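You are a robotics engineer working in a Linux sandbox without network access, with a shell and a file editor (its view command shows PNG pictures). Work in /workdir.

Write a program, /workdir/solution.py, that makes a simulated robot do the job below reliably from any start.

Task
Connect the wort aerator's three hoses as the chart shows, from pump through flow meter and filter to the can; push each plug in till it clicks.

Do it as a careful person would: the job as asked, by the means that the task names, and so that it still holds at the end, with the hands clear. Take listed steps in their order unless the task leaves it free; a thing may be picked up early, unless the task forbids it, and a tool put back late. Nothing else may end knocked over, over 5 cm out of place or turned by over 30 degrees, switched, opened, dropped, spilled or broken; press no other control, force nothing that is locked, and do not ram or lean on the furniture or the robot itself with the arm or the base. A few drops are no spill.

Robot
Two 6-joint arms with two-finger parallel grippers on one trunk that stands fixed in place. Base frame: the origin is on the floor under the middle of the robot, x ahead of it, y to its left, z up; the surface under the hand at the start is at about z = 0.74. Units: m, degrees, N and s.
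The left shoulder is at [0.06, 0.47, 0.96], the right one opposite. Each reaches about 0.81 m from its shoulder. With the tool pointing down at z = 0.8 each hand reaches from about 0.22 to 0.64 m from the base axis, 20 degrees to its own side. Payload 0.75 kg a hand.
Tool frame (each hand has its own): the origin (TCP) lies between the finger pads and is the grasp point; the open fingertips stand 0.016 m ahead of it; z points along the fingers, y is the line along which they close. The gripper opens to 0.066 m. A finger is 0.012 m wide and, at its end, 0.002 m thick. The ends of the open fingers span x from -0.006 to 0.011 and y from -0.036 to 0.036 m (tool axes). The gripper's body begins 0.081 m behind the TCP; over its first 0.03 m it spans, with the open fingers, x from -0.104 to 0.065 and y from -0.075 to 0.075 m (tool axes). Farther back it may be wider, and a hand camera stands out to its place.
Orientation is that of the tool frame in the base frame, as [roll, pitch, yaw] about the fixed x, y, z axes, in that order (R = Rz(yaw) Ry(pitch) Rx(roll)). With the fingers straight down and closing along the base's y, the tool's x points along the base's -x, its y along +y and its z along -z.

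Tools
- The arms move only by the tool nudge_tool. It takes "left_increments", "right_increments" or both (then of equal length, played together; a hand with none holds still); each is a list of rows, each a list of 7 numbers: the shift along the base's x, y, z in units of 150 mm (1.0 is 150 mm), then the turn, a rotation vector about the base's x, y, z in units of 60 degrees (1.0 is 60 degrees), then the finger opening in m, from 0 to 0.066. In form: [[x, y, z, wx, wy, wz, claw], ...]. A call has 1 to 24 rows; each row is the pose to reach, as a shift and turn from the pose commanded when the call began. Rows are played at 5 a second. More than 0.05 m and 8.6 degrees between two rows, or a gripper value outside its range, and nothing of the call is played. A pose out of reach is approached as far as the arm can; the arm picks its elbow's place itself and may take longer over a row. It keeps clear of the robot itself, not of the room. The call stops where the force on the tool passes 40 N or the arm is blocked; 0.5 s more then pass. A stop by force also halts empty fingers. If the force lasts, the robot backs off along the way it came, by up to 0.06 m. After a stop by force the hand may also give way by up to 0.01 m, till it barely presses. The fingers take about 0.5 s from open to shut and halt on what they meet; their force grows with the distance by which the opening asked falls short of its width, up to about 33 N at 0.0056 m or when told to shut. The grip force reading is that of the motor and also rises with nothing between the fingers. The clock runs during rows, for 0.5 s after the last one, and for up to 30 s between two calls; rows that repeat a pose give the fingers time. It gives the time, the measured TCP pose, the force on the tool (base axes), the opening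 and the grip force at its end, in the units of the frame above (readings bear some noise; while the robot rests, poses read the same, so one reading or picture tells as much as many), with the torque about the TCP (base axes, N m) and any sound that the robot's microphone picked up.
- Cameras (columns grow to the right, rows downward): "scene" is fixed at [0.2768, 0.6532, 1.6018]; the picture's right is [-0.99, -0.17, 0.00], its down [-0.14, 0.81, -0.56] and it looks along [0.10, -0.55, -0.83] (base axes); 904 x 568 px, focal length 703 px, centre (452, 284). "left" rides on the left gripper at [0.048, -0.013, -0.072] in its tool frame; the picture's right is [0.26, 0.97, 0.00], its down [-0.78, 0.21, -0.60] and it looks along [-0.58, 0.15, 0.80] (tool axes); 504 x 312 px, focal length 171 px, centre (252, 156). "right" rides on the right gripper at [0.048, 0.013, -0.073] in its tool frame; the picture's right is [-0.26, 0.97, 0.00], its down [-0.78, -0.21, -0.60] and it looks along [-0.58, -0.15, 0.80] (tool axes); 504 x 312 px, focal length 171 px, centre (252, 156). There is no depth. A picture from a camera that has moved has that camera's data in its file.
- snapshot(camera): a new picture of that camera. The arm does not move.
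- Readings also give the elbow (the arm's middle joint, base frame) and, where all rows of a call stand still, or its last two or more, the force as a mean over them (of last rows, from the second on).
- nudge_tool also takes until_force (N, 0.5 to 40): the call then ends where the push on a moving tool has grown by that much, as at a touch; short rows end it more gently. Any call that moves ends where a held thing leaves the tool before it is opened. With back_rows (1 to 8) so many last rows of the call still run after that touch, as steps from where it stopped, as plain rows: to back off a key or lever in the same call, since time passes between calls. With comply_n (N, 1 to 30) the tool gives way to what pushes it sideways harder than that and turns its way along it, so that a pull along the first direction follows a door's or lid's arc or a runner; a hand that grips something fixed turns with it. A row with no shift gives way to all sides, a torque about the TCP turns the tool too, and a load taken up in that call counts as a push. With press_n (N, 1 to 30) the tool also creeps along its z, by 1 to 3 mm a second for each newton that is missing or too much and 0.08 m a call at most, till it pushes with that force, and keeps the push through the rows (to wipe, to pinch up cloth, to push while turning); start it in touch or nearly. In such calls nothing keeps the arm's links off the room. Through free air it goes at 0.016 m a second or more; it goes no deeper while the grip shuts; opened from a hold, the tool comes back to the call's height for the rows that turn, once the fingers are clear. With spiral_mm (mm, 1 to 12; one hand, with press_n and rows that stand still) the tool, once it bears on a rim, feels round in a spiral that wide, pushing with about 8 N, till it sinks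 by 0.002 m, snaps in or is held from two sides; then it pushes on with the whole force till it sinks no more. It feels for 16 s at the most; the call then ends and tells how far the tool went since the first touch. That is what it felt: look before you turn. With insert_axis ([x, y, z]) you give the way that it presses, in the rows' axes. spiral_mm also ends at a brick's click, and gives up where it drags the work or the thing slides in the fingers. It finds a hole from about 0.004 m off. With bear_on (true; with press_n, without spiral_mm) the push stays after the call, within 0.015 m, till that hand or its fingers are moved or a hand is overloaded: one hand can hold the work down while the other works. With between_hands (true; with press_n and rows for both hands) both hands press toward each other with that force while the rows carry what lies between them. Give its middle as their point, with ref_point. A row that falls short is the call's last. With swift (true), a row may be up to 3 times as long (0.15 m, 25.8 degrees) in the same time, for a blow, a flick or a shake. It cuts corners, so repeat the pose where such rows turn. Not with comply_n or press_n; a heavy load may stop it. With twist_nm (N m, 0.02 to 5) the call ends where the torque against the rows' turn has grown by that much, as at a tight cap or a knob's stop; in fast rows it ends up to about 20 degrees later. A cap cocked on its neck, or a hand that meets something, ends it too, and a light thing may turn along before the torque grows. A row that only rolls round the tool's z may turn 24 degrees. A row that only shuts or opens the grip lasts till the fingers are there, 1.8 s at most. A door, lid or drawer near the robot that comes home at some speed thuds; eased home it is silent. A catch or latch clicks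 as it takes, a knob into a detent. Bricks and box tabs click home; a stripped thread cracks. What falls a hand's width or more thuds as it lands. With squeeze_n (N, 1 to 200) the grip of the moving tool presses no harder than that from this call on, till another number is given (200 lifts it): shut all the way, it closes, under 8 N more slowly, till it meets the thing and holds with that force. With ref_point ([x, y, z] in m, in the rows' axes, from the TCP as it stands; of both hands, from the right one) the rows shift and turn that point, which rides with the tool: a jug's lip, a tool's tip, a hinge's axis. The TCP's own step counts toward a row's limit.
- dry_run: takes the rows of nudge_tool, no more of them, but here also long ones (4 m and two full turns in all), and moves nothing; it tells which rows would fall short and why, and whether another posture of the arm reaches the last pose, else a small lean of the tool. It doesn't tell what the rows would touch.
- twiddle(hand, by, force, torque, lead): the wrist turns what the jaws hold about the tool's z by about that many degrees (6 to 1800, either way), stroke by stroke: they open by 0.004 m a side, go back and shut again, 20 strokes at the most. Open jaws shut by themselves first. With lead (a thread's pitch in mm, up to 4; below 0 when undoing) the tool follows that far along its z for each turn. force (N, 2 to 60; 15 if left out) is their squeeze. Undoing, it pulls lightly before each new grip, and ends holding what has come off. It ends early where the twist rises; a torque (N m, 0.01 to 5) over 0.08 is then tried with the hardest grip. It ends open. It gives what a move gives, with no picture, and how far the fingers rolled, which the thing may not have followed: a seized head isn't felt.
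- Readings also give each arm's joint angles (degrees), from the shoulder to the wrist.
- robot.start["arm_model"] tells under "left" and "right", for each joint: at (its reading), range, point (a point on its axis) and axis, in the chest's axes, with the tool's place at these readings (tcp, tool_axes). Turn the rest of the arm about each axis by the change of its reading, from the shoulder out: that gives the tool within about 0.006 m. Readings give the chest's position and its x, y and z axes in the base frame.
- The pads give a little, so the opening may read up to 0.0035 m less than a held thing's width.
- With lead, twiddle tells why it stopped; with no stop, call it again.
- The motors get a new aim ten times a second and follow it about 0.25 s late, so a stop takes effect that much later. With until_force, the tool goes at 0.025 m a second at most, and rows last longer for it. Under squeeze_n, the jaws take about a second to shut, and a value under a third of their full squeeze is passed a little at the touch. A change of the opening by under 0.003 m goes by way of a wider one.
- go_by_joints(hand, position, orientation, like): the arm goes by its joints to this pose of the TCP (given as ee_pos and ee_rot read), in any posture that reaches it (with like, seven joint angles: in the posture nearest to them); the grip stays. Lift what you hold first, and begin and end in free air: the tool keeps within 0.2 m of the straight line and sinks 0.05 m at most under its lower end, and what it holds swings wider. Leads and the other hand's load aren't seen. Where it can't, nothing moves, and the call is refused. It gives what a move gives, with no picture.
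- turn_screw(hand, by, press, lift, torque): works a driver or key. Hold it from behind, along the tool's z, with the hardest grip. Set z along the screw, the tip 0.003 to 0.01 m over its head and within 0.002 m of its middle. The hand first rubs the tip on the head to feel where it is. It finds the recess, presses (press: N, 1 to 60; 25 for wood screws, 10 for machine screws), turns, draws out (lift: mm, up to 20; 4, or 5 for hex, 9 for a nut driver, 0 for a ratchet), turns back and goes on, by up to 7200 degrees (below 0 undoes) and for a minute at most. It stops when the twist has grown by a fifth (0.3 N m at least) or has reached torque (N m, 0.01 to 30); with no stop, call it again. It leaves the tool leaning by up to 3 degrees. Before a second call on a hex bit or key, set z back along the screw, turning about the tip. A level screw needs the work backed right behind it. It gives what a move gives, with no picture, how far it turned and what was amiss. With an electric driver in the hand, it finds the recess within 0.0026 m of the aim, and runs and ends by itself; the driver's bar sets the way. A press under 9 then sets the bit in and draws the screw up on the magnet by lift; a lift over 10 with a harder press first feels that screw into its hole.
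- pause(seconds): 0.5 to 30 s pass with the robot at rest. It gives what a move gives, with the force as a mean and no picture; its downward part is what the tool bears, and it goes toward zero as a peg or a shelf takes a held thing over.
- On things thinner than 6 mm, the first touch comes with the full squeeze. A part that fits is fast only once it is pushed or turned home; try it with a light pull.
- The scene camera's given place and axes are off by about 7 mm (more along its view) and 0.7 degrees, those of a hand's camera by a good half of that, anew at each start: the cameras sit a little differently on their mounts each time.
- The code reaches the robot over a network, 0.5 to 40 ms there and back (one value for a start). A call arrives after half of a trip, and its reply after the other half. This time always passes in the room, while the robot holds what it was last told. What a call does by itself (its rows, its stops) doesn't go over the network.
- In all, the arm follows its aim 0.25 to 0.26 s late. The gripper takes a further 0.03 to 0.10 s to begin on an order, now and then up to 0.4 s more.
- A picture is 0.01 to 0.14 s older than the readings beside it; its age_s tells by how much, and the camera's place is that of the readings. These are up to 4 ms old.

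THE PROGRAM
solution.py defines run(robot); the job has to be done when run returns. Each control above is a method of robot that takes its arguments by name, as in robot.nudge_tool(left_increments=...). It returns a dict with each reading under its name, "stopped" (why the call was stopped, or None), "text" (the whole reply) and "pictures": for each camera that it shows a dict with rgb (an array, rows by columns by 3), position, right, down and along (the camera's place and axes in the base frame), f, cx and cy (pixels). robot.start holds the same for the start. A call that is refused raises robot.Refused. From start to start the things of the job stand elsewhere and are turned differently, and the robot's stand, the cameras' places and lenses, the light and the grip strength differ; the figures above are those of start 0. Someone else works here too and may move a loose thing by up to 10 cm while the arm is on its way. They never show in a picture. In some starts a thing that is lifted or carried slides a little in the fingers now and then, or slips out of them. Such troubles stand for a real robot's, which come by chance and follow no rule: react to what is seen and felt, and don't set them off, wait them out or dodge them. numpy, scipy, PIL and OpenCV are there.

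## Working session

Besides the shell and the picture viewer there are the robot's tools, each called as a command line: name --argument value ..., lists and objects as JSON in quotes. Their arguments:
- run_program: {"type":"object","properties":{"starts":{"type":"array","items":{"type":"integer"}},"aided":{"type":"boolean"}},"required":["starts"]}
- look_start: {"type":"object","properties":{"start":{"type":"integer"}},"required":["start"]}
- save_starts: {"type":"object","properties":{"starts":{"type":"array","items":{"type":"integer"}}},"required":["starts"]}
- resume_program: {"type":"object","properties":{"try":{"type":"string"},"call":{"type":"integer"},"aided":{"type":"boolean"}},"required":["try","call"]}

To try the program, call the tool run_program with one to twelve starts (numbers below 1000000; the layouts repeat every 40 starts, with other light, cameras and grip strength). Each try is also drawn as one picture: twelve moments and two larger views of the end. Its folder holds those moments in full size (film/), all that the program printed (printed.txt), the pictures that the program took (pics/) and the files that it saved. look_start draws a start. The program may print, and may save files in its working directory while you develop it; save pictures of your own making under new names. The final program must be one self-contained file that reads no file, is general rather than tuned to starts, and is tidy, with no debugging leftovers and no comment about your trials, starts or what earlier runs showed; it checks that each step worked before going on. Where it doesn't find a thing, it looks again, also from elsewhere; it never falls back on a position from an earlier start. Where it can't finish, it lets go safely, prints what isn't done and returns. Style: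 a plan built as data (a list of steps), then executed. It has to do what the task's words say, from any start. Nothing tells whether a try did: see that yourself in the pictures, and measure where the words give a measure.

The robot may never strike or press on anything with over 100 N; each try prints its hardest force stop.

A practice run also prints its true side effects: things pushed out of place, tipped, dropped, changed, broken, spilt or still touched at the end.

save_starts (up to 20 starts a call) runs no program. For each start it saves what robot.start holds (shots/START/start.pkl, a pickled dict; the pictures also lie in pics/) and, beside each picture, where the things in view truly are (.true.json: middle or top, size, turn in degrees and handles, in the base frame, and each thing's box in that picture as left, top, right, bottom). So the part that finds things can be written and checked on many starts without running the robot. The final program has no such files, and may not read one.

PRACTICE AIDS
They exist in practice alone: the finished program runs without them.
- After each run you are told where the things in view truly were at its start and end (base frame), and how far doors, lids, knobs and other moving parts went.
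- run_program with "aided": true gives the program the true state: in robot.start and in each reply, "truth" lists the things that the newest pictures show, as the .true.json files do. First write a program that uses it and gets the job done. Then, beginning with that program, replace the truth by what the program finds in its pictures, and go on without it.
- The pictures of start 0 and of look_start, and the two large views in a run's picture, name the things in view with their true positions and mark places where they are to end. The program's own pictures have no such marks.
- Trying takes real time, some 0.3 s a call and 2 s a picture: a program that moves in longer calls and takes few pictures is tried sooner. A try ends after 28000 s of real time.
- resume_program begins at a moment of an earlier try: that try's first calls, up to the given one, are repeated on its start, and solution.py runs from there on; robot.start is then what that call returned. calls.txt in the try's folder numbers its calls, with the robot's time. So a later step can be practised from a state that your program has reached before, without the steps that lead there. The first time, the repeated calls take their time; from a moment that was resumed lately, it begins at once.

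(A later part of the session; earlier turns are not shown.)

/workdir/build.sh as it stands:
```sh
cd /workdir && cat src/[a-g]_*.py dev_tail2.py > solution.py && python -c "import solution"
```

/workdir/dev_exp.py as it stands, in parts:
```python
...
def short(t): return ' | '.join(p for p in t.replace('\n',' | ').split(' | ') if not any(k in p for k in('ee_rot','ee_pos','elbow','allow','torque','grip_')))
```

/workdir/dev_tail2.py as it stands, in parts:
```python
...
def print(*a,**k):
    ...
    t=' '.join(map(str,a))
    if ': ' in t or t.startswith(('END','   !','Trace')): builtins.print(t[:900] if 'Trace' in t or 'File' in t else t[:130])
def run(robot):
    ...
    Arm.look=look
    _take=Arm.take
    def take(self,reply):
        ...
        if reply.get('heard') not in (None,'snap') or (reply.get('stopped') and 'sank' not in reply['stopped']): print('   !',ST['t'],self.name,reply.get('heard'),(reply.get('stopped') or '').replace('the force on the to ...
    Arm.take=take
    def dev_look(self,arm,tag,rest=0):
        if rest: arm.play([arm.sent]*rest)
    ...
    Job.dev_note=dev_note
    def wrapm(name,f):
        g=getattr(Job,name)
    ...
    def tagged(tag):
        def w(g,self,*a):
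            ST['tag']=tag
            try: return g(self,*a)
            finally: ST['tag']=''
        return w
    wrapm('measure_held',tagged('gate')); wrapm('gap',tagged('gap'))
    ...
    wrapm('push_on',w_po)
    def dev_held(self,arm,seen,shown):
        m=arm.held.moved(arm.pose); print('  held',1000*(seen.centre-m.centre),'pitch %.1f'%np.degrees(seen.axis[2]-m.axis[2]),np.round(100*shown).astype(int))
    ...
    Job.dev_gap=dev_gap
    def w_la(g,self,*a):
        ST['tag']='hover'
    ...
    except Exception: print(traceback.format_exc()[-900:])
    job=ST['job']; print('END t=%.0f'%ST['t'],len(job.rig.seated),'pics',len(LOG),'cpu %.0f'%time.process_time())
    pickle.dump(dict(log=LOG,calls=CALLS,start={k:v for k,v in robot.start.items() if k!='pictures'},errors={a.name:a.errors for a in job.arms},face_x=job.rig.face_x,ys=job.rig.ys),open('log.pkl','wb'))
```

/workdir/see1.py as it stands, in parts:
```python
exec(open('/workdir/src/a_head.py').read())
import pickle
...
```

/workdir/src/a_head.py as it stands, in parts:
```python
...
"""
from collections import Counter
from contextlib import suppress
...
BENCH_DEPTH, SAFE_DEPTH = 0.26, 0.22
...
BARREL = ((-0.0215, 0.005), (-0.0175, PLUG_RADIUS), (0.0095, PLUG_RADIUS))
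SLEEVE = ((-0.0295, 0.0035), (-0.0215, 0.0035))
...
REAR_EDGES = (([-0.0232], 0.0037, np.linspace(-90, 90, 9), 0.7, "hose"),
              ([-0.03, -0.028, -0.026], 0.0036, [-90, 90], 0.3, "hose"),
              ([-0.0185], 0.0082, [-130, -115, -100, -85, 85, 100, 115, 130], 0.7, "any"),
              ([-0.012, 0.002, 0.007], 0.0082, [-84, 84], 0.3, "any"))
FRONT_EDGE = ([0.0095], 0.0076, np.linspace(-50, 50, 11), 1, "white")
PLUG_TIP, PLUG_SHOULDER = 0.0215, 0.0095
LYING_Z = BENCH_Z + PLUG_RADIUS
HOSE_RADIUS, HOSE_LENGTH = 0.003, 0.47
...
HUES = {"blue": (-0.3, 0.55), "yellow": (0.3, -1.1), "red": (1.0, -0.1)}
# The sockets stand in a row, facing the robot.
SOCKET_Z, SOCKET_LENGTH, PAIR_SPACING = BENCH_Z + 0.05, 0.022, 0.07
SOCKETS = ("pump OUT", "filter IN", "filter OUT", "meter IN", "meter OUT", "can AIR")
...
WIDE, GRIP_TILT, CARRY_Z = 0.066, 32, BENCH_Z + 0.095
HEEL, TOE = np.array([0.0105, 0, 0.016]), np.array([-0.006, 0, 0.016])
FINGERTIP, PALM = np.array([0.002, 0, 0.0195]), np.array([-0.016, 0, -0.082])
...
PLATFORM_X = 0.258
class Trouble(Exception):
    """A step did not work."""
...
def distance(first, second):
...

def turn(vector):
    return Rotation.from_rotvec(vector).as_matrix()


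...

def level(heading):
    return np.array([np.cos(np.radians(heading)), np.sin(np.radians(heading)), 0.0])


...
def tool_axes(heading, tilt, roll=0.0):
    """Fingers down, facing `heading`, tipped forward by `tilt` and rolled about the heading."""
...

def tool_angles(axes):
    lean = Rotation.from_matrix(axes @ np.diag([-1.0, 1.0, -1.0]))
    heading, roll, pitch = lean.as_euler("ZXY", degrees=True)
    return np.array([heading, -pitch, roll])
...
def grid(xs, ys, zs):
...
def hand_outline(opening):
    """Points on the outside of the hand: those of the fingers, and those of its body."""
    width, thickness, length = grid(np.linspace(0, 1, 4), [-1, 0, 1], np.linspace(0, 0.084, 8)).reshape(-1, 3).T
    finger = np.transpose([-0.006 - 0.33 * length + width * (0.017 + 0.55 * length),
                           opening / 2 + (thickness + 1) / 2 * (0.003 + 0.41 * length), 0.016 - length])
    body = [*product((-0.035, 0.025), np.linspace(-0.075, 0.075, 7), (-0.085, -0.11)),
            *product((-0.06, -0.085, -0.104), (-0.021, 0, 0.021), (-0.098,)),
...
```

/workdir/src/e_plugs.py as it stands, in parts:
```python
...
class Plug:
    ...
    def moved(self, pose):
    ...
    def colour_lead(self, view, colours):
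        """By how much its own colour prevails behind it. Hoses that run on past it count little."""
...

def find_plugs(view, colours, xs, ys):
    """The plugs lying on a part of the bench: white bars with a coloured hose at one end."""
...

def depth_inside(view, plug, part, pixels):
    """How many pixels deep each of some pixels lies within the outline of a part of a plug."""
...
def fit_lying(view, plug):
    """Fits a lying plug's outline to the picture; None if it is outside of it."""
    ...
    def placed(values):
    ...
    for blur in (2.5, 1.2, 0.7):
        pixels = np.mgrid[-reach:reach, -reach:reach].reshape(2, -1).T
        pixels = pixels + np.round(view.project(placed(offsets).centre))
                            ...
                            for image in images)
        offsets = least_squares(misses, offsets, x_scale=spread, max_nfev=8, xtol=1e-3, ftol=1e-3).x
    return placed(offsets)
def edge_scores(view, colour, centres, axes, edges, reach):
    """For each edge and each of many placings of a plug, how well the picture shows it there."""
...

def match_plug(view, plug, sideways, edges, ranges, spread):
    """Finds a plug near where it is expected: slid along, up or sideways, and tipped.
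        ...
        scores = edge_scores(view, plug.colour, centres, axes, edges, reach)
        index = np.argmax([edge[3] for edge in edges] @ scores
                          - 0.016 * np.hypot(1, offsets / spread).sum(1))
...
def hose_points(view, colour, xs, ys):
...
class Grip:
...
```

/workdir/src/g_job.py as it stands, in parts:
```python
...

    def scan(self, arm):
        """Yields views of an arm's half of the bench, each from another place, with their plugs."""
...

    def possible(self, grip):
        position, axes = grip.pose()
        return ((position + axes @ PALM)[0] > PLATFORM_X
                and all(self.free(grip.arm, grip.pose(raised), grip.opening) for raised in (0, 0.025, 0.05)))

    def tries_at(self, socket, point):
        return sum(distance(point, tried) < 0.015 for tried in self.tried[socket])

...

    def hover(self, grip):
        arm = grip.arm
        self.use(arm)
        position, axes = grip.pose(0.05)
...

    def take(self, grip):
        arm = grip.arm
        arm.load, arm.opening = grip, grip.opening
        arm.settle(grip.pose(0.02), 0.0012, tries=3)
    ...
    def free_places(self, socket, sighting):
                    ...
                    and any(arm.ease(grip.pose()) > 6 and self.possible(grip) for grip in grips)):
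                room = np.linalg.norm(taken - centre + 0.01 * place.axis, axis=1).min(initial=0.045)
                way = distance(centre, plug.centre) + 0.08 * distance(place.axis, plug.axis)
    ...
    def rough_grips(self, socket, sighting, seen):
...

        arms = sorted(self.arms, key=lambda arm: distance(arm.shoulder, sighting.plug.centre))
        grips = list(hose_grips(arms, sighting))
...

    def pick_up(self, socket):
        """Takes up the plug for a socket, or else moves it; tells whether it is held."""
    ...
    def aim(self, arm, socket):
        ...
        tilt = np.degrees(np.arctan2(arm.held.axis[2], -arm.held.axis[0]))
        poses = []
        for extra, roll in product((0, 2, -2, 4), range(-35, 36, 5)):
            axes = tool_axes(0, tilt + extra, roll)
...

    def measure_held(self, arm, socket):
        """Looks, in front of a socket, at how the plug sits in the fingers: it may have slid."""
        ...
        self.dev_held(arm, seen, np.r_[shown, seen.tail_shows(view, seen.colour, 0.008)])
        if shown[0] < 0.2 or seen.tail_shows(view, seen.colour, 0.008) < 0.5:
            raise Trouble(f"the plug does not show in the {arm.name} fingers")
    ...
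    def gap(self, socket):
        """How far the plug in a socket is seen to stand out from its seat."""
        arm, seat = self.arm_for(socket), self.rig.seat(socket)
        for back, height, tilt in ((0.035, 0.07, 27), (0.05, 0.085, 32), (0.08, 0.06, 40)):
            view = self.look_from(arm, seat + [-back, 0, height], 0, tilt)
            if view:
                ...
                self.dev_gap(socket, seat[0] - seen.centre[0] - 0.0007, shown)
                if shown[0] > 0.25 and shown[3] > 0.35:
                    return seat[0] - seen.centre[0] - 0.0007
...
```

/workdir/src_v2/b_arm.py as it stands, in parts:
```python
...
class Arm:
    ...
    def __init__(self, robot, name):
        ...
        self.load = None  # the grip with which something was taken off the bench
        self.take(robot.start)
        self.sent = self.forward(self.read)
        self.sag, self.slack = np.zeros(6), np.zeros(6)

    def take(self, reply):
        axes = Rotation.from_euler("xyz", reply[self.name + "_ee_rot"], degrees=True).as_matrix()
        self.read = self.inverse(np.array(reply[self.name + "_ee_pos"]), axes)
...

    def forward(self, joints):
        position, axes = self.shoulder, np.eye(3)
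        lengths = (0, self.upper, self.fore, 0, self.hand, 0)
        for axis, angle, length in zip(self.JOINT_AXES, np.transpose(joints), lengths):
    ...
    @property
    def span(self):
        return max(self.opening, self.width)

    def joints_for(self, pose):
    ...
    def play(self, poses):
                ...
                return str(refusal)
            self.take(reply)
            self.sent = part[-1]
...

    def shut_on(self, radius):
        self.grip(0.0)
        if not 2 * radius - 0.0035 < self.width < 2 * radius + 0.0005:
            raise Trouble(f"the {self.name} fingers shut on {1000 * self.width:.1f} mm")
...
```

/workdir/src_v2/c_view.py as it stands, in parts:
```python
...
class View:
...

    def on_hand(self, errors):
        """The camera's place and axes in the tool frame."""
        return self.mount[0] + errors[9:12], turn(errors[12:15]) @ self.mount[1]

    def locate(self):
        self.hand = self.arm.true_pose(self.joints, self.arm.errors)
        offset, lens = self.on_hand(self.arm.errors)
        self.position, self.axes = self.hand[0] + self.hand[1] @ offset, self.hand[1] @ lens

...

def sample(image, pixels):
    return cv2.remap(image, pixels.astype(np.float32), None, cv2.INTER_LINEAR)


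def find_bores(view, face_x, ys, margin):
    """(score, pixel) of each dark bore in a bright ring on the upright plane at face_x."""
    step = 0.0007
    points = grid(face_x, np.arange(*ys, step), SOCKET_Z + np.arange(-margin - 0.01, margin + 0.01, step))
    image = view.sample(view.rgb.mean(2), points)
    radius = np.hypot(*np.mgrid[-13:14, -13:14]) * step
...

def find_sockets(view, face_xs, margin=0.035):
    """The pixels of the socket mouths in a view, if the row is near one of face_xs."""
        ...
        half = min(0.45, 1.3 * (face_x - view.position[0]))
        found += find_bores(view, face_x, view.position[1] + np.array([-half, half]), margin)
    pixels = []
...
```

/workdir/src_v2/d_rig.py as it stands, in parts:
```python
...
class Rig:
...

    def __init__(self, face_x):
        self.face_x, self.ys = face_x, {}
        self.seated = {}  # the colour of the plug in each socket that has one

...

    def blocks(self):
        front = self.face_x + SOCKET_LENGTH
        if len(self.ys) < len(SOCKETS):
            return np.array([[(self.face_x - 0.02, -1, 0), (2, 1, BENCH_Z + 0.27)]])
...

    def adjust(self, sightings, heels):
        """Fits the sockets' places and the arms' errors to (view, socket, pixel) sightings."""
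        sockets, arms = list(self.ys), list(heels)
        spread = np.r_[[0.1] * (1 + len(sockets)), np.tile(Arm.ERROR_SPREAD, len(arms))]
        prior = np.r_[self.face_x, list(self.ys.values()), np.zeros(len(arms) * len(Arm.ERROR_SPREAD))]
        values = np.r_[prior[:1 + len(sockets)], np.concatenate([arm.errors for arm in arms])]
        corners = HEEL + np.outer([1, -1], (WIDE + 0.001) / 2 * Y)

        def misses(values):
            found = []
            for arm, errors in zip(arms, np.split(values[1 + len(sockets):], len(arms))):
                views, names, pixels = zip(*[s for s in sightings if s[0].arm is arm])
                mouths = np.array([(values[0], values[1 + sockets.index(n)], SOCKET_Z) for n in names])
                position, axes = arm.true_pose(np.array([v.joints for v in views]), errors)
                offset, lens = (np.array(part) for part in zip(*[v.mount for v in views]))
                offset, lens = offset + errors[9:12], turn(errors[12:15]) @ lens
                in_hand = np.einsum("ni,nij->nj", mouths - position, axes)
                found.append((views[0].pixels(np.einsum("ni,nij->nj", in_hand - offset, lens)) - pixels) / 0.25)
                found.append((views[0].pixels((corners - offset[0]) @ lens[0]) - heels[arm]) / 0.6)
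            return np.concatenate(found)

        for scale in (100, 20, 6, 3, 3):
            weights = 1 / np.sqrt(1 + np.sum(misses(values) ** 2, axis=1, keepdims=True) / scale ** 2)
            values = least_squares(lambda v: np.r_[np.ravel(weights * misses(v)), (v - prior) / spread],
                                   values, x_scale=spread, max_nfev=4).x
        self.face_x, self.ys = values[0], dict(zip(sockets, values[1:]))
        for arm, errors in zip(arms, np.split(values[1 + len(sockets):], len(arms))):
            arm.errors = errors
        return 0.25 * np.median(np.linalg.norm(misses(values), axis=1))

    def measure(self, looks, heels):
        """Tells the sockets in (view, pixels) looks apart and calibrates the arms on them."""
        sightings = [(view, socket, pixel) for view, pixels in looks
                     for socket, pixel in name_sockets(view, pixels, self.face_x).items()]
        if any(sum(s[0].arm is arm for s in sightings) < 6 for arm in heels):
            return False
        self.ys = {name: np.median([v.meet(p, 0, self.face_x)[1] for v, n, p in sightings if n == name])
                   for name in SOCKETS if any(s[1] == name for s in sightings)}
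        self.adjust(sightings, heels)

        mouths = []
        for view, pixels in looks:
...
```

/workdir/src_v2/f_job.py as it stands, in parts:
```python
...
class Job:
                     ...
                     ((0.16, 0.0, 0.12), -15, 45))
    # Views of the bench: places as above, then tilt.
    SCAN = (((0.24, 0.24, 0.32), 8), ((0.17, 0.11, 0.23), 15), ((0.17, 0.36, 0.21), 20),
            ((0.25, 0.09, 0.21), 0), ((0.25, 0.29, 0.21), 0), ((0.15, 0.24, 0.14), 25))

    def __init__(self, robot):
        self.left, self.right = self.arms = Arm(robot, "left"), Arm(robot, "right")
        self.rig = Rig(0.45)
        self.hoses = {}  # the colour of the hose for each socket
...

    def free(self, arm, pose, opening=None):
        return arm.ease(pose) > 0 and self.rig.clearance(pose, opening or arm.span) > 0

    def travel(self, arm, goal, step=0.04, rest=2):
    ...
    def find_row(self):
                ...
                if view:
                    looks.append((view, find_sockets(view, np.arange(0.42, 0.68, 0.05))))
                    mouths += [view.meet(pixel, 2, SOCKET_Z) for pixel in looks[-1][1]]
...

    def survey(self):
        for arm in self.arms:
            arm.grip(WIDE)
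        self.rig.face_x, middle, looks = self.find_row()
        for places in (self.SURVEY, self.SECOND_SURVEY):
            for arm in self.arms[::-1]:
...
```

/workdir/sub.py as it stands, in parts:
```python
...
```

```bash
cd /workdir && python - <<'EOF'
import re
from sub import sub
s=open('src/g_job.py').read()
s=re.sub(r'\n *self\.dev_[^\n]*','',s)
open('src/g_job.py','w').write(s)
sub('src/a_head.py',[
('''SOCKET_Z, SOCKET_LENGTH''','''ROW_RANGE = 0.42, 0.68  # the x between which the row is looked for
SOCKET_Z, SOCKET_LENGTH'''),
(('    width, thickness, length = grid','    body = ['),'''    cells = grid(np.linspace(0, 1, 4), [0, 0.5, 1], np.linspace(0, 0.084, 8))
    width, thickness, length = cells.reshape(-1, 3).T
    finger = np.transpose([-0.006 - 0.33 * length + width * (0.017 + 0.55 * length),
                           opening / 2 + thickness * (0.003 + 0.41 * length), 0.016 - length])
'''),
('''def turn(vector):
''','''def turn(vector):
    """The matrix of a rotation vector, in radians."""
'''),
('''def level(heading):
''','''def level(heading):
    """The level direction with a heading."""
'''),
('''def tool_angles(axes):
''','''def tool_angles(axes):
    """The heading, tilt and roll that `tool_axes` takes."""
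'''),
])
sub('src/b_arm.py',[
('''    def take(self, reply):
''','''    def note(self, reply):
        """Takes in the readings of a reply."""
'''),('self.take(robot.start)','self.note(robot.start)'),('self.take(reply)','self.note(reply)'),
('''        self.sag, self.slack = np.zeros(6), np.zeros(6)
''','''        self.sag, self.slack = np.zeros(6), np.zeros(6)  # how far the joints trail: load, friction
'''),
('''    def forward(self, joints):
''','''    def forward(self, joints):
        """The tool's pose at one or more sets of joint angles, in radians."""
'''),
('''    def span(self):
''','''    def span(self):
        """How far apart the fingers are, or are about to be."""
'''),
('''    def shut_on(self, radius):
''','''    def shut_on(self, radius):
        """Shuts the fingers and checks that a round thing of that radius is between them."""
'''),
])
sub('src/f_job.py',[('self.rig = Rig(0.45)','self.rig = Rig()'),('np.arange(0.42, 0.68, 0.05)','np.arange(*ROW_RANGE, 0.05)')])
sub('src/d_rig.py',[('''    def __init__(self, face_x):
        self.face_x, self.ys = face_x, {}
''','''    def __init__(self):
        self.face_x = ROW_RANGE[0] + 0.03  # until the row is seen, the hands keep short of this
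        self.ys = {}
''')])
EOF
cat src/[a-g]_*.py > final.py; awk 'length>100{n++} length>105{m++} length>110{k++} END{print n,m,k}' final.py; awk 'length>100{print NR": "$0}' final.py; for w in $(grep -oE '\b[A-Z_]{3,}\b' final.py | sort -u); do c=$(grep -cE "\b$w\b" final.py); [ $c -lt 2 ] && echo unused $w; done; for w in $(grep -oP 'def \K\w+' final.py | sort -u); do c=$(grep -cE "\b$w\b" final.py); [ $c -lt 2 ] && echo unused $w; done; python -m pyflakes final.py 2>&1 | head -3
```

```text
49 32 9
240:             stopped = reply["stopped"] or ("out of reach" if "out of reach" in reply["text"] else None)
367:     points = grid(face_x, np.arange(*ys, step), SOCKET_Z + np.arange(-margin - 0.01, margin + 0.01, step))
425:         near, beyond = views[0].pixels((heel + [[0, 0, 0], [2e-3, -side * 1e-3, 1e-3]] - offset) @ lens)
456:         return [self.seat(socket) - 0.06 * X for socket, seated in self.seated.items() if seated == colour]
488:         prior = np.r_[self.face_x, list(self.ys.values()), np.zeros(len(arms) * len(Arm.ERROR_SPREAD))]
496:                 mouths = np.array([(values[0], values[1 + sockets.index(n)], SOCKET_Z) for n in names])
501:                 found.append((views[0].pixels(np.einsum("ni,nij->nj", in_hand - offset, lens)) - pixels) / 0.25)
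506:             weights = 1 / np.sqrt(1 + np.sum(misses(values) ** 2, axis=1, keepdims=True) / scale ** 2)
507:             values = least_squares(lambda v: np.r_[np.ravel(weights * misses(v)), (v - prior) / spread],
520:         self.ys = {name: np.median([v.meet(p, 0, self.face_x)[1] for v, n, p in sightings if n == name])
598:                 heading = np.angle(np.maximum(score - 0.7 * score.max(), 0) @ np.exp(1j * headings), deg=True)
602:         if not any(plug.colour == other.colour and distance(plug.centre, other.centre) < 0.03 for other in plugs):
629:         return Plug(plug.colour, plug.centre + np.r_[values[:2], 0], turn(values[2] * Z) @ plug.axis)
641:         depth = np.max([depth_inside(view, placed(offsets), part, pixels) for part in (BARREL, SLEEVE)], 0)
642:         pixels = pixels[(depth > -3 * blur) & np.all((pixels >= 0) & (pixels < view.white.shape[::-1]), 1)]
645:         white, hue, bare = (sample(cv2.GaussianBlur(image, (0, 0), 1.4 * blur - 0.6), pixels[:, None])[:, 0]
682:     for half, counts, reach in (ranges + (1.8,), ((0.0024, 0.0012, 0.0009, 0.05), (9, 9, 7, 7), 1.3),
686:         centres = plug.centre + 0.004 * (axes - plug.axis) + offsets[:, :3] @ [plug.axis, up, sideways]
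704:         heading += 0 if misses else np.average(swings, weights=np.maximum(seen - 0.8 * seen.max(), 0))
715:     """Where an unseen plug would be: past the bench's edge if its hose gets there, else to one side."""
750:         axes, down = tool_axes(self.heading, self.tilt, self.roll), tool_axes(self.heading, 0, self.roll)[:, 2]
779:     for swing, roll, tilt in sorted(product(swings, rolls, tilts), key=lambda c: np.hypot(c[0] / 12, c[1] / 9)):
801:     SURVEY = (((0.17, 0.25, 0.16), 0, 38), ((0.12, 0.21, 0.11), 25, 32), ((0.12, 0.20, 0.10), -15, 48),
803:     SECOND_SURVEY = (((0.15, 0.36, 0.13), 0, 45), ((0.14, 0.28, 0.10), 0, 50), ((0.14, 0.14, 0.10), 0, 50),
898:                         looks.append((view, find_sockets(view, self.rig.face_x + np.array([-0.025, 0, 0.025]))))
899:             heels = {arm: find_heels([view for view, _ in looks if view.arm is arm]) for arm in self.arms}
909:         return (0.1, self.rig.face_x + 0.07), (self.rig.ys["can AIR"] - 0.3, self.rig.ys["pump OUT"] + 0.33)
913:         seats = [view.meet(view.project(self.rig.seat(socket)), 2, LYING_Z) for socket in self.rig.seated]
919:                  @ [plug.axis, np.cross(Z, plug.axis), Z] + plug.centre for plug in plugs if plug is not own]
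920:         fast = [self.rig.seat(socket) - np.outer(np.arange(0, 0.07, 0.005), X) for socket in self.rig.seated]
922:             (fast if self.rig.anchors(colour) else loose).append(hose_points(view, colour, *self.bench))
923:         return Sighting(view, own, *(np.concatenate([np.zeros((0, 3)), *part]) for part in (loose, fast)))
962:         same = [p for p in plugs if p.colour == sought.colour and distance(p.centre, sought.centre) < 0.15]
975:                 and all(self.free(grip.arm, grip.pose(raised), grip.opening) for raised in (0, 0.025, 0.05)))
1044:         for back, aside, heading in product(np.arange(0.07, 0.2, 0.02), np.arange(-0.08, 0.23, 0.02),
1046:             centre = np.array([self.rig.face_x - back, self.rig.ys[socket] + arm.side * aside, LYING_Z])
1050:                     and all(distance(centre, a) < HOSE_LENGTH - 0.09 for a in self.rig.anchors(plug.colour))
1060:             return (self.tries_at(socket, grip.point) + 12 * distance(grip.point, sighting.plug.centre)
1061:                     + 0.5 * (not grip.avoids(sighting.fast, 0.008)) + 1.2 * (not grip.avoids(sighting.loose)))
1100:         colour, area = self.hoses[socket], ((self.rig.face_x - BENCH_DEPTH, self.rig.face_x), self.bench[1])
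1102:         points, view, plugs = max(((hose_points(view, colour, *area), view, plugs) for view, plugs in looks),
1142:             position = self.rig.seat(socket) + PLUG_TIP * X - axes @ (arm.held.centre + PLUG_TIP * arm.held.axis)
1161:         seen, shown = match_plug(view, arm.held.moved(view.hand), view.hand[1][:, 1], (*REAR_EDGES, FRONT_EDGE),
1162:                                  ((0.009, 0.006, 0, 0.42), (13, 21, 1, 33)), (0.003, 0.001, 0.0004, 0.06))
1179:                 if "snap" in arm.sounds or on_rim or short[0] < -0.008 or np.linalg.norm(short[1:]) > 0.006:
1208:             arm.move((np.r_[position[0] - 0.04, arm.pose[0][1:]], axes), step=0.02, rest=1, touching=True)
1217:                 seen, shown = match_plug(view, Plug(self.rig.seated[socket], seat - 0.005 * X, X), Y, REAR_EDGES,
1218:                                          ((0.009, 0, 0.002, 0), (19, 1, 5, 1)), (0.02, 0.0002, 0.001, 0.01))
1228:         straight = next(barrel_grips(arm, Plug(self.rig.seated[socket], LYING_Z * Z, X), [0], [0], [GRIP_TILT]))
unused INTER_CUBIC
unused INTER_LINEAR
unused MORPH_OPEN
unused XYX
python3.13: No module named pyflakes
```

```bash
cd /workdir && cp -r src src_v3 && python - <<'EOF'
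from sub import sub
sub('src/b_arm.py',[('''            stopped = reply["stopped"] or ("out of reach" if "out of reach" in reply["text"] else None)
            if stopped:
                self.sent = self.forward(self.read)
                return stopped
''','''            if reply["stopped"] or "out of reach" in reply["text"]:
                self.sent = self.forward(self.read)
                return reply["stopped"] or "out of reach"
''')])
sub('src/c_view.py',[
('''    step = 0.0007
    points = grid(face_x, np.arange(*ys, step), SOCKET_Z + np.arange(-margin - 0.01, margin + 0.01, step))
''','''    step = 0.0007
    points = grid(face_x, np.arange(*ys, step), SOCKET_Z + np.arange(-0.045, 0.045, step))
'''),
('def find_bores(view, face_x, ys, margin):','def find_bores(view, face_x, ys):'),
('def find_sockets(view, face_xs, margin=0.035):','def find_sockets(view, face_xs):'),
('np.array([-half, half]), margin)','np.array([-half, half]))'),
('''        near, beyond = views[0].pixels((heel + [[0, 0, 0], [2e-3, -side * 1e-3, 1e-3]] - offset) @ lens)
''','''        outward = np.array([0.002, -side * 0.001, 0.001])
        near, beyond = views[0].pixels(([heel, heel + outward] - offset) @ lens)
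'''),
('''    def locate(self):
''','''    def locate(self):
        """Places the camera by the arm's present calibration."""
'''),
('''    def on_hand(self, errors):
        """The camera's place and axes in the tool frame."""
        return self.mount[0] + errors[9:12], turn(errors[12:15]) @ self.mount[1]

''',''),
('''        offset, lens = self.on_hand(self.arm.errors)
''','''        offset, lens = corrected_mount(*self.mount, self.arm.errors)
'''),
('''def sample(image, pixels):
''','''def corrected_mount(offset, lens, errors):
    """A camera's place and axes in the tool frame, with its arm's errors taken out."""
    return offset + errors[9:12], turn(errors[12:15]) @ lens


def sample(image, pixels):
'''),
])
sub('src/d_rig.py',[
('''        return [self.seat(socket) - 0.06 * X for socket, seated in self.seated.items() if seated == colour]
''','''        return [self.seat(socket) - 0.06 * X
                for socket, seated in self.seated.items() if seated == colour]
'''),
('''    def blocks(self):
''','''    def blocks(self):
        """The low and high corners of the boxes that the devices take up."""
'''),
(('    def adjust(self','    def measure'),'''    def adjust(self, sightings, heels):
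        """Fits the sockets' places and the arms' errors to (view, socket, pixel) sightings.

        Gives the median miss in pixels.
        """
        sockets, arms = list(self.ys), list(heels)
        places = np.r_[self.face_x, list(self.ys.values())]
        spread = np.r_[np.full(len(places), 0.1), np.tile(Arm.ERROR_SPREAD, len(arms))]
        prior = np.r_[places, np.zeros(len(spread) - len(places))]
        values = np.concatenate([places, *(arm.errors for arm in arms)])
        corners = HEEL + np.outer([1, -1], (WIDE + 0.001) / 2 * Y)

        def misses(values):
            found, ys = [], dict(zip(sockets, values[1:]))
            for arm, errors in zip(arms, np.split(values[len(places):], len(arms))):
                views, names, pixels = zip(*[s for s in sightings if s[0].arm is arm])
                mouths = np.array([(values[0], ys[name], SOCKET_Z) for name in names])
                position, axes = arm.true_pose(np.array([view.joints for view in views]), errors)
                mounts = map(np.array, zip(*[view.mount for view in views]))
                offset, lens = corrected_mount(*mounts, errors)
                in_hand = np.einsum("ni,nij->nj", mouths - position, axes)
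                in_camera = np.einsum("ni,nij->nj", in_hand - offset, lens)
                found.append((views[0].pixels(in_camera) - pixels) / 0.25)
                found.append((views[0].pixels((corners - offset[0]) @ lens[0]) - heels[arm]) / 0.6)
            return np.concatenate(found)

        def residuals(values, weights):
            return np.r_[np.ravel(weights[:, None] * misses(values)), (values - prior) / spread]

        for scale in (100, 20, 6, 3, 3):
            weights = 1 / np.hypot(1, np.linalg.norm(misses(values), axis=1) / scale)
            values = least_squares(residuals, values, x_scale=spread, max_nfev=4, args=[weights]).x
        self.face_x, self.ys = values[0], dict(zip(sockets, values[1:]))
        for arm, errors in zip(arms, np.split(values[len(places):], len(arms))):
            arm.errors = errors
        return 0.25 * np.median(np.linalg.norm(misses(values), axis=1))

'''),
(('        self.ys = {name: np.median','        self.adjust(sightings, heels)\n\n'),'''        seen_at = defaultdict(list)
        for view, socket, pixel in sightings:
            seen_at[socket].append(view.meet(pixel, 0, self.face_x)[1])
        self.ys = {socket: np.median(ys) for socket, ys in seen_at.items()}
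'''),
])
sub('src/a_head.py',[('import Counter','import Counter, defaultdict')])
sub('src/e_plugs.py',[
(('def find_plugs','def depth_inside'),'''def plug_candidates(view, colour, xs, ys):
    """White bars with a hose of one colour at one end, on a part of the bench, the best first."""
    step, ways = 0.002, np.exp(1j * np.radians(np.arange(0, 360, 10)))
    points = grid(np.arange(*xs, step), np.arange(*ys, step), LYING_Z)
    covered = view.sample(view.covered(colour), points)
    white, hue = (view.sample(image, points) for image in (view.white, view.hues[colour]))
    white, hue = (np.maximum(image, 0.7 * covered * ndimage.maximum_filter(image, 5))
                  for image in (white, hue))
    blob = cv2.GaussianBlur(white, (0, 0), 2)
    cells = np.flatnonzero((blob > 0.35) & (blob - cv2.blur(white, (25, 25)) > 0.15)
                           & (ndimage.maximum_filter(hue, 30) > 0.5))
    if not len(cells):
        return []

    def mean(image, start, end, across):
        offsets = np.add.outer(np.linspace(start, end, 6), 1j * np.array(across)).ravel()
        offsets = np.round(np.outer(ways, offsets) / step)
        offsets = (offsets.real * image.shape[1] + offsets.imag).astype(int)
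        return image.take(cells[:, None, None] + offsets, mode="clip").mean(2)

    bar = (mean(white, -0.016, 0.01, [-0.005, 0, 0.005])
           - mean(white, -0.018, 0.018, [-0.017, 0.017])
           - 0.3 * mean(white, 0.027, 0.034, [-0.004, 0.004]))
    tail = mean(hue, -0.042, -0.026, [-0.0012, 0.0012]) - mean(hue, -0.042, -0.026, [-0.01, 0.01])
    scores = np.maximum(bar, 0) * np.sqrt(np.maximum(tail, 0))
    best = np.bincount(cells, scores.max(1), white.size).reshape(white.shape)
    plugs = []
    for index in np.argsort(-cv2.GaussianBlur(best, (0, 0), 1).ravel()[cells]):
        score, centre = scores[index], points.reshape(-1, 3)[cells[index]]
        if score.max() > 0.45 and all(distance(centre, plug.centre) >= 0.03 for plug in plugs):
            heading = np.angle(np.maximum(score - 0.7 * score.max(), 0) @ ways, deg=True)
            plugs.append(Plug(colour, centre, level(heading)))
    return plugs


def find_plugs(view, colours, xs, ys):
    """The plugs of some colours that lie on a part of the bench."""
    plugs = [fit_lying(view, plug)
             for colour in colours for plug in plug_candidates(view, colour, xs, ys)]
    plugs = [plug for plug in plugs if plug and plug.colour_lead(view, colours) > 0.1]
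    plugs.sort(key=lambda plug: -plug.colour_lead(view, colours))
    return [plug for rank, plug in enumerate(plugs)
            if all(distance(plug.centre, better.centre) > 0.013 for better in plugs[:rank])]


'''),
('''        return Plug(plug.colour, plug.centre + np.r_[values[:2], 0], turn(values[2] * Z) @ plug.axis)
''','''        return replace(plug, centre=plug.centre + np.r_[values[:2], 0],
                       axis=turn(values[2] * Z) @ plug.axis)
'''),
(('        pixels = np.mgrid[-reach','        offsets = least_squares'),'''        guess = placed(offsets)
        pixels = np.mgrid[-reach:reach, -reach:reach].reshape(2, -1).T
        pixels = pixels + np.round(view.project(guess.centre))
        depth = np.maximum(*(depth_inside(view, guess, part, pixels) for part in (BARREL, SLEEVE)))
        in_picture = np.all((pixels >= 0) & (pixels < view.white.shape[::-1]), axis=1)
        pixels = pixels[in_picture & (depth > -3 * blur)]
        if len(pixels) < 30:
            return None
        blurred = (cv2.GaussianBlur(image, (0, 0), 1.4 * blur - 0.6) for image in images)
        white, hue, bare = (sample(image, pixels[:, None])[:, 0] for image in blurred)
'''),
(('def match_plug','        index = np.argmax'),'''def match_plug(view, plug, sideways, edges, search):
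    """Finds a plug near where it is expected: slid along, up or sideways, and tipped.

    For these four, `search` holds how far to look, in how many steps, and what is likely.
    Gives the plug, and how well each of the edges shows.
    """
    up, best = np.cross(plug.axis, sideways), np.zeros(4)
    *coarse, spread = search
    for half, counts, reach in ((*coarse, 1.8),
                                ((0.0024, 0.0012, 0.0009, 0.05), (9, 9, 7, 7), 1.3),
                                ((0.001, 0.0005, 0.0003, 0.02), (7, 7, 5, 7), 1.1)):
        offsets = best + list(product(*map(np.linspace, -np.array(half), half, counts)))
        axes = np.cos(offsets[:, 3:]) * plug.axis + np.sin(offsets[:, 3:]) * up
        slid = offsets[:, :3] @ [plug.axis, up, sideways]
        centres = plug.centre + slid + 0.004 * (axes - plug.axis)
        scores = edge_scores(view, plug.colour, centres, axes, edges, reach)
'''),
('''        heading += 0 if misses else np.average(swings, weights=np.maximum(seen - 0.8 * seen.max(), 0))
''','''        if not misses:
            heading += np.average(swings, weights=np.maximum(seen - 0.8 * seen.max(), 0))
'''),
('''"""Where an unseen plug would be: past the bench's edge if its hose gets there, else to one side."""''',
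 '''"""Where an unseen plug would be: past where its hose leaves the bench, else to one side."""'''),
('''        axes, down = tool_axes(self.heading, self.tilt, self.roll), tool_axes(self.heading, 0, self.roll)[:, 2]
        position = self.point - axes @ (HEEL + TOE) / 2
''','''        axes = tool_axes(self.heading, self.tilt, self.roll)
        down = tool_axes(self.heading, 0, self.roll)[:, 2]
        position = self.point - axes @ (HEEL + TOE) / 2
'''),
('''    for swing, roll, tilt in sorted(product(swings, rolls, tilts), key=lambda c: np.hypot(c[0] / 12, c[1] / 9)):
''','''    for swing, roll, tilt in sorted(product(swings, rolls, tilts),
                                    key=lambda angles: np.hypot(angles[0] / 12, angles[1] / 9)):
'''),
])
sub('src/f_job.py',[
(('    SURVEY = ','    # Views of the bench'),'''    SURVEY = (((0.17, 0.25, 0.16), 0, 38), ((0.12, 0.21, 0.11), 25, 32),
              ((0.12, 0.20, 0.10), -15, 48), ((0.17, 0.09, 0.15), 0, 28),
              ((0.12, 0.06, 0.11), 0, 42))
    SECOND_SURVEY = (((0.15, 0.36, 0.13), 0, 45), ((0.14, 0.28, 0.10), 0, 50),
                     ((0.14, 0.14, 0.10), 0, 50), ((0.16, 0.0, 0.12), -15, 45))
'''),
('''(0.15, 0.24, 0.14), 25))
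''','''(0.15, 0.24, 0.14), 25))
    # How `match_plug` searches for a plug in the fingers, and for one in a socket.
    IN_FINGERS = (0.009, 0.006, 0, 0.42), (13, 21, 1, 33), (0.003, 0.001, 0.0004, 0.06)
    IN_SOCKET = (0.009, 0, 0.002, 0), (19, 1, 5, 1), (0.02, 0.0002, 0.001, 0.01)
'''),
('''    def survey(self):
''','''    def survey(self):
        """Locates and names the six sockets, from further places if the first do not do."""
'''),
('''        for places in (self.SURVEY''','''        face_xs = self.rig.face_x + np.array([-0.025, 0, 0.025])
        for places in (self.SURVEY'''),
('find_sockets(view, self.rig.face_x + np.array([-0.025, 0, 0.025]))','find_sockets(view, face_xs)'),
('''            heels = {arm: find_heels([view for view, _ in looks if view.arm is arm]) for arm in self.arms}
''','''            heels = {arm: find_heels([view for view, _ in looks if view.arm is arm])
                     for arm in self.arms}
'''),
('''    def free(self, arm, pose, opening=None):
''','''    def free(self, arm, pose, opening=None):
        """Whether a pose is within reach and clear of the devices."""
'''),
])
sub('src/g_job.py',[
(('        return (0.1, self.rig.face_x + 0.07)','    def scan'),'''        ys = self.rig.ys.values()
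        return (0.1, self.rig.face_x + 0.07), (min(ys) - 0.3, max(ys) + 0.33)

    def loose_plugs(self, view):
        colours = [colour for colour in HUES if len(self.rig.anchors(colour)) < 2]
        seats = [view.meet(view.project(self.rig.seat(socket)), 2, LYING_Z)
                 for socket in self.rig.seated]
        return [plug for plug in find_plugs(view, colours, *self.bench)
                if all(distance(plug.centre, seat) > 0.025 for seat in seats)]

    def sighting(self, view, plugs, own):
        """One of the plugs in a view, with the other plugs and hoses as things in the way."""
        outline = grid(np.linspace(-0.02, 0.02, 9), (-0.007, 0, 0.007), 0).reshape(-1, 3)
        loose = [plug.centre + outline @ [plug.axis, np.cross(Z, plug.axis), Z]
                 for plug in plugs if plug is not own]
        fast = [self.rig.seat(socket) - np.outer(np.arange(0, 0.07, 0.005), X)
                for socket in self.rig.seated]
        for colour in HUES.keys() - {own.colour}:
            kind = fast if self.rig.anchors(colour) else loose
            kind.append(hose_points(view, colour, *self.bench))
        return Sighting(view, own, *(np.vstack([np.zeros((0, 3)), *kind]) for kind in (loose, fast)))

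'''),
('''        same = [p for p in plugs if p.colour == sought.colour and distance(p.centre, sought.centre) < 0.15]
''','''        same = [plug for plug in plugs
                if plug.colour == sought.colour and distance(plug.centre, sought.centre) < 0.15]
'''),
(('    def possible(self','    def tries_at'),'''    def possible(self, grip):
        """Whether the hand can get down to a grip without touching the robot or a device."""
        position, axes = grip.pose()
        return (position + axes @ PALM)[0] > PLATFORM_X and all(
            self.free(grip.arm, grip.pose(raised), grip.opening) for raised in (0, 0.025, 0.05))

'''),
('''    def hover(self, grip):
''','''    def hover(self, grip):
        """Brings the open fingers over a grip."""
'''),
('''    def take(self, grip):
''','''    def take(self, grip):
        """Goes down from over a grip, shuts the fingers and checks that they hold."""
'''),
(('        for back, aside, heading in product(np.arange(0.07','                room = np.linalg'),'''        anchors = self.rig.anchors(plug.colour)
        for back, aside, heading in product(np.arange(0.07, 0.2, 0.02),
                                            np.arange(-0.08, 0.23, 0.02), (0, 25, 50, 75)):
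            centre = np.r_[self.rig.mouth(socket)[:2] + [-back, arm.side * aside], LYING_Z]
            place = Plug(plug.colour, centre, level(arm.side * heading))
            grips = islice(barrel_grips(arm, place, [0], [0, 10, -10], [GRIP_TILT]), 0, None, 2)
            if (distance(centre, plug.centre) > least and back + 0.08 * place.axis[0] < SAFE_DEPTH
                    and all(distance(centre, anchor) < HOSE_LENGTH - 0.09 for anchor in anchors)
                    and any(arm.ease(grip.pose()) > 6 and self.possible(grip) for grip in grips)):
'''),
(('            return (self.tries_at(socket, grip.point) + 12','        arms = sorted'),'''            return (self.tries_at(socket, grip.point)
                    + 12 * distance(grip.point, sighting.plug.centre)
                    + 0.5 * (not grip.avoids(sighting.fast, 0.008))
                    + 1.2 * (not grip.avoids(sighting.loose)))

'''),
(('        colour, area = self.hoses','    def pick_up'),'''        colour, edge_x = self.hoses[socket], self.rig.face_x - BENCH_DEPTH
        looks = [(hose_points(view, colour, (edge_x, self.rig.face_x), self.bench[1]), view, plugs)
                 for arm in self.arms for view, plugs in islice(self.scan(arm), 1)]
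        if all(len(hose) < 100 for hose, _, _ in looks):
            raise Trouble(f"the {colour} hose is not in sight")
        hose, view, plugs = max(looks, key=lambda look: len(look[0]))
        plug = hidden_plug(colour, hose, self.arm_for(socket).side, edge_x)
        self.shift(socket, self.sighting(view, plugs, plug), seen=False)

'''),
('''        poses = []
        for extra, roll''','''        tip, poses = arm.held.centre + PLUG_TIP * arm.held.axis, []
        for extra, roll'''),
('axes @ (arm.held.centre + PLUG_TIP * arm.held.axis)','axes @ tip'),
(('        seen, shown = match_plug(view, arm.held','        if shown[0] < 0.2'),'''        seen, shown = match_plug(view, arm.held.moved(view.hand), view.hand[1][:, 1],
                                 (*REAR_EDGES, FRONT_EDGE), self.IN_FINGERS)
'''),
('''                if "snap" in arm.sounds or on_rim or short[0] < -0.008 or np.linalg.norm(short[1:]) > 0.006:
''','''                astray = short[0] < -0.008 or np.linalg.norm(short[1:]) > 0.006
                if "snap" in arm.sounds or on_rim or astray:
'''),
('''            arm.move((np.r_[position[0] - 0.04, arm.pose[0][1:]], axes), step=0.02, rest=1, touching=True)
''','''            drawn_back = np.r_[position[0] - 0.04, arm.pose[0][1:]]
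            arm.move((drawn_back, axes), step=0.02, rest=1, touching=True)
'''),
(('        arm, seat = self.arm_for(socket), self.rig.seat(socket)','        for back, height, tilt in ((0.035'),'''        arm, seat = self.arm_for(socket), self.rig.seat(socket)
        expected = Plug(self.rig.seated[socket], seat - 0.005 * X, X)
'''),
(('                seen, shown = match_plug(view, Plug(self.rig.seated','                if shown[0] > 0.25'),'''                seen, shown = match_plug(view, expected, Y, REAR_EDGES, self.IN_SOCKET)
'''),
('''        straight = next(barrel_grips(arm, Plug(self.rig.seated[socket], LYING_Z * Z, X), [0], [0], [GRIP_TILT]))
''','''        plug = Plug(self.rig.seated[socket], LYING_Z * Z, X)
        straight = next(barrel_grips(arm, plug, [0], [0], [GRIP_TILT]))
'''),
])
EOF
cat src/[a-g]_*.py > final.py; awk 'length>100{print NR": "$0}' final.py; wc -l final.py; python -c "import final"; python t2.py | tail -4; python t11.py '026*'
```

```text
960:         return Sighting(view, own, *(np.vstack([np.zeros((0, 3)), *kind]) for kind in (loose, fast)))
1364 final.py
226 1.6689300537109375e-06
[1.073  1.235  0.8869 1.073  1.235  0.8869 0.     0.3687]
[2.7137 3.46   2.6734 2.7137 3.46   2.6734 0.     0.6198]
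[ 6.8884  5.862  14.5302  6.8884  5.862  14.5302  0.      0.6855]
n 152 miss 0 false 0 hover 50 [ 0.4671  0.5152 -0.0308] [1.1053 1.2879 1.0862] 1
```

```bash
cd /workdir && python - <<'EOF'
from sub import sub
sub('src/g_job.py',[('''        return Sighting(view, own, *(np.vstack([np.zeros((0, 3)), *kind]) for kind in (loose, fast)))
''','''        nothing = np.zeros((0, 3))
        return Sighting(view, own, np.vstack([nothing, *loose]), np.vstack([nothing, *fast]))
''')])
s=open('dev_tail2.py').read()
s=s.replace('_take=Arm.take','_take=Arm.note').replace('Arm.take=take','Arm.note=take')
i=s.index('    def dev_look('); j=s.index('    def wrapm(')
s=s[:i]+s[j:]
i=s.index('    def dev_held('); j=s.index('    def w_la(')
s=s[:i]+'''    def w_mh(g,self,arm,s):
        h=arm.held; g(self,arm,s); d=1000*(arm.held.centre-h.centre); a=np.degrees(arm.held.axis@np.cross(h.axis,Y))
        print('  held'+(': ' if np.linalg.norm(d)>5 or abs(a)>8 else ''),d,'pitch %.1f'%a)
    wrapm('measure_held',w_mh)
    def w_gap(g,self,s):
        r=g(self,s); print('  gap %.1f'%(1000*r)); return r
    wrapm('gap',w_gap)
    def w_press(g,self,arm,s,seated):
        n=len(CALLS); r=g(self,arm,s,seated); print('  press t=%.0f'%ST['t'],r,arm.sounds,*[1000*(c['pose'][0]-seated[0]) for c in CALLS[n:]]); return r
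    wrapm('press',w_press)
'''+s[j:]
s=s.replace("try: return g(self,*a)\n        finally: ST['tag']=''\n    wrapm('look_again'","try:\n            r=g(self,*a); d=1000*distance(r.plug.centre,a[1].plug.centre)\n            if d>15: print('  moved: %.0f'%d,ST['socket'])\n            return r\n        finally: ST['tag']=''\n    wrapm('look_again'")
s=s.replace("'pics',len(LOG)","'snaps',sum('snap' in str(c['heard']) for c in CALLS),'pics',len(LOG)")
s=s.replace("if ': ' in t or t.startswith","if (': ' in t and 'shift' not in t) or t.startswith")
open('dev_tail3.py','w').write(s)
open('build.sh','w').write('cd /workdir && cat src/[a-g]_*.py > final.py && cat final.py dev_tail3.py > solution.py && python -c "import solution"\n')
EOF
sh build.sh && echo ok
```

```text
ok
```

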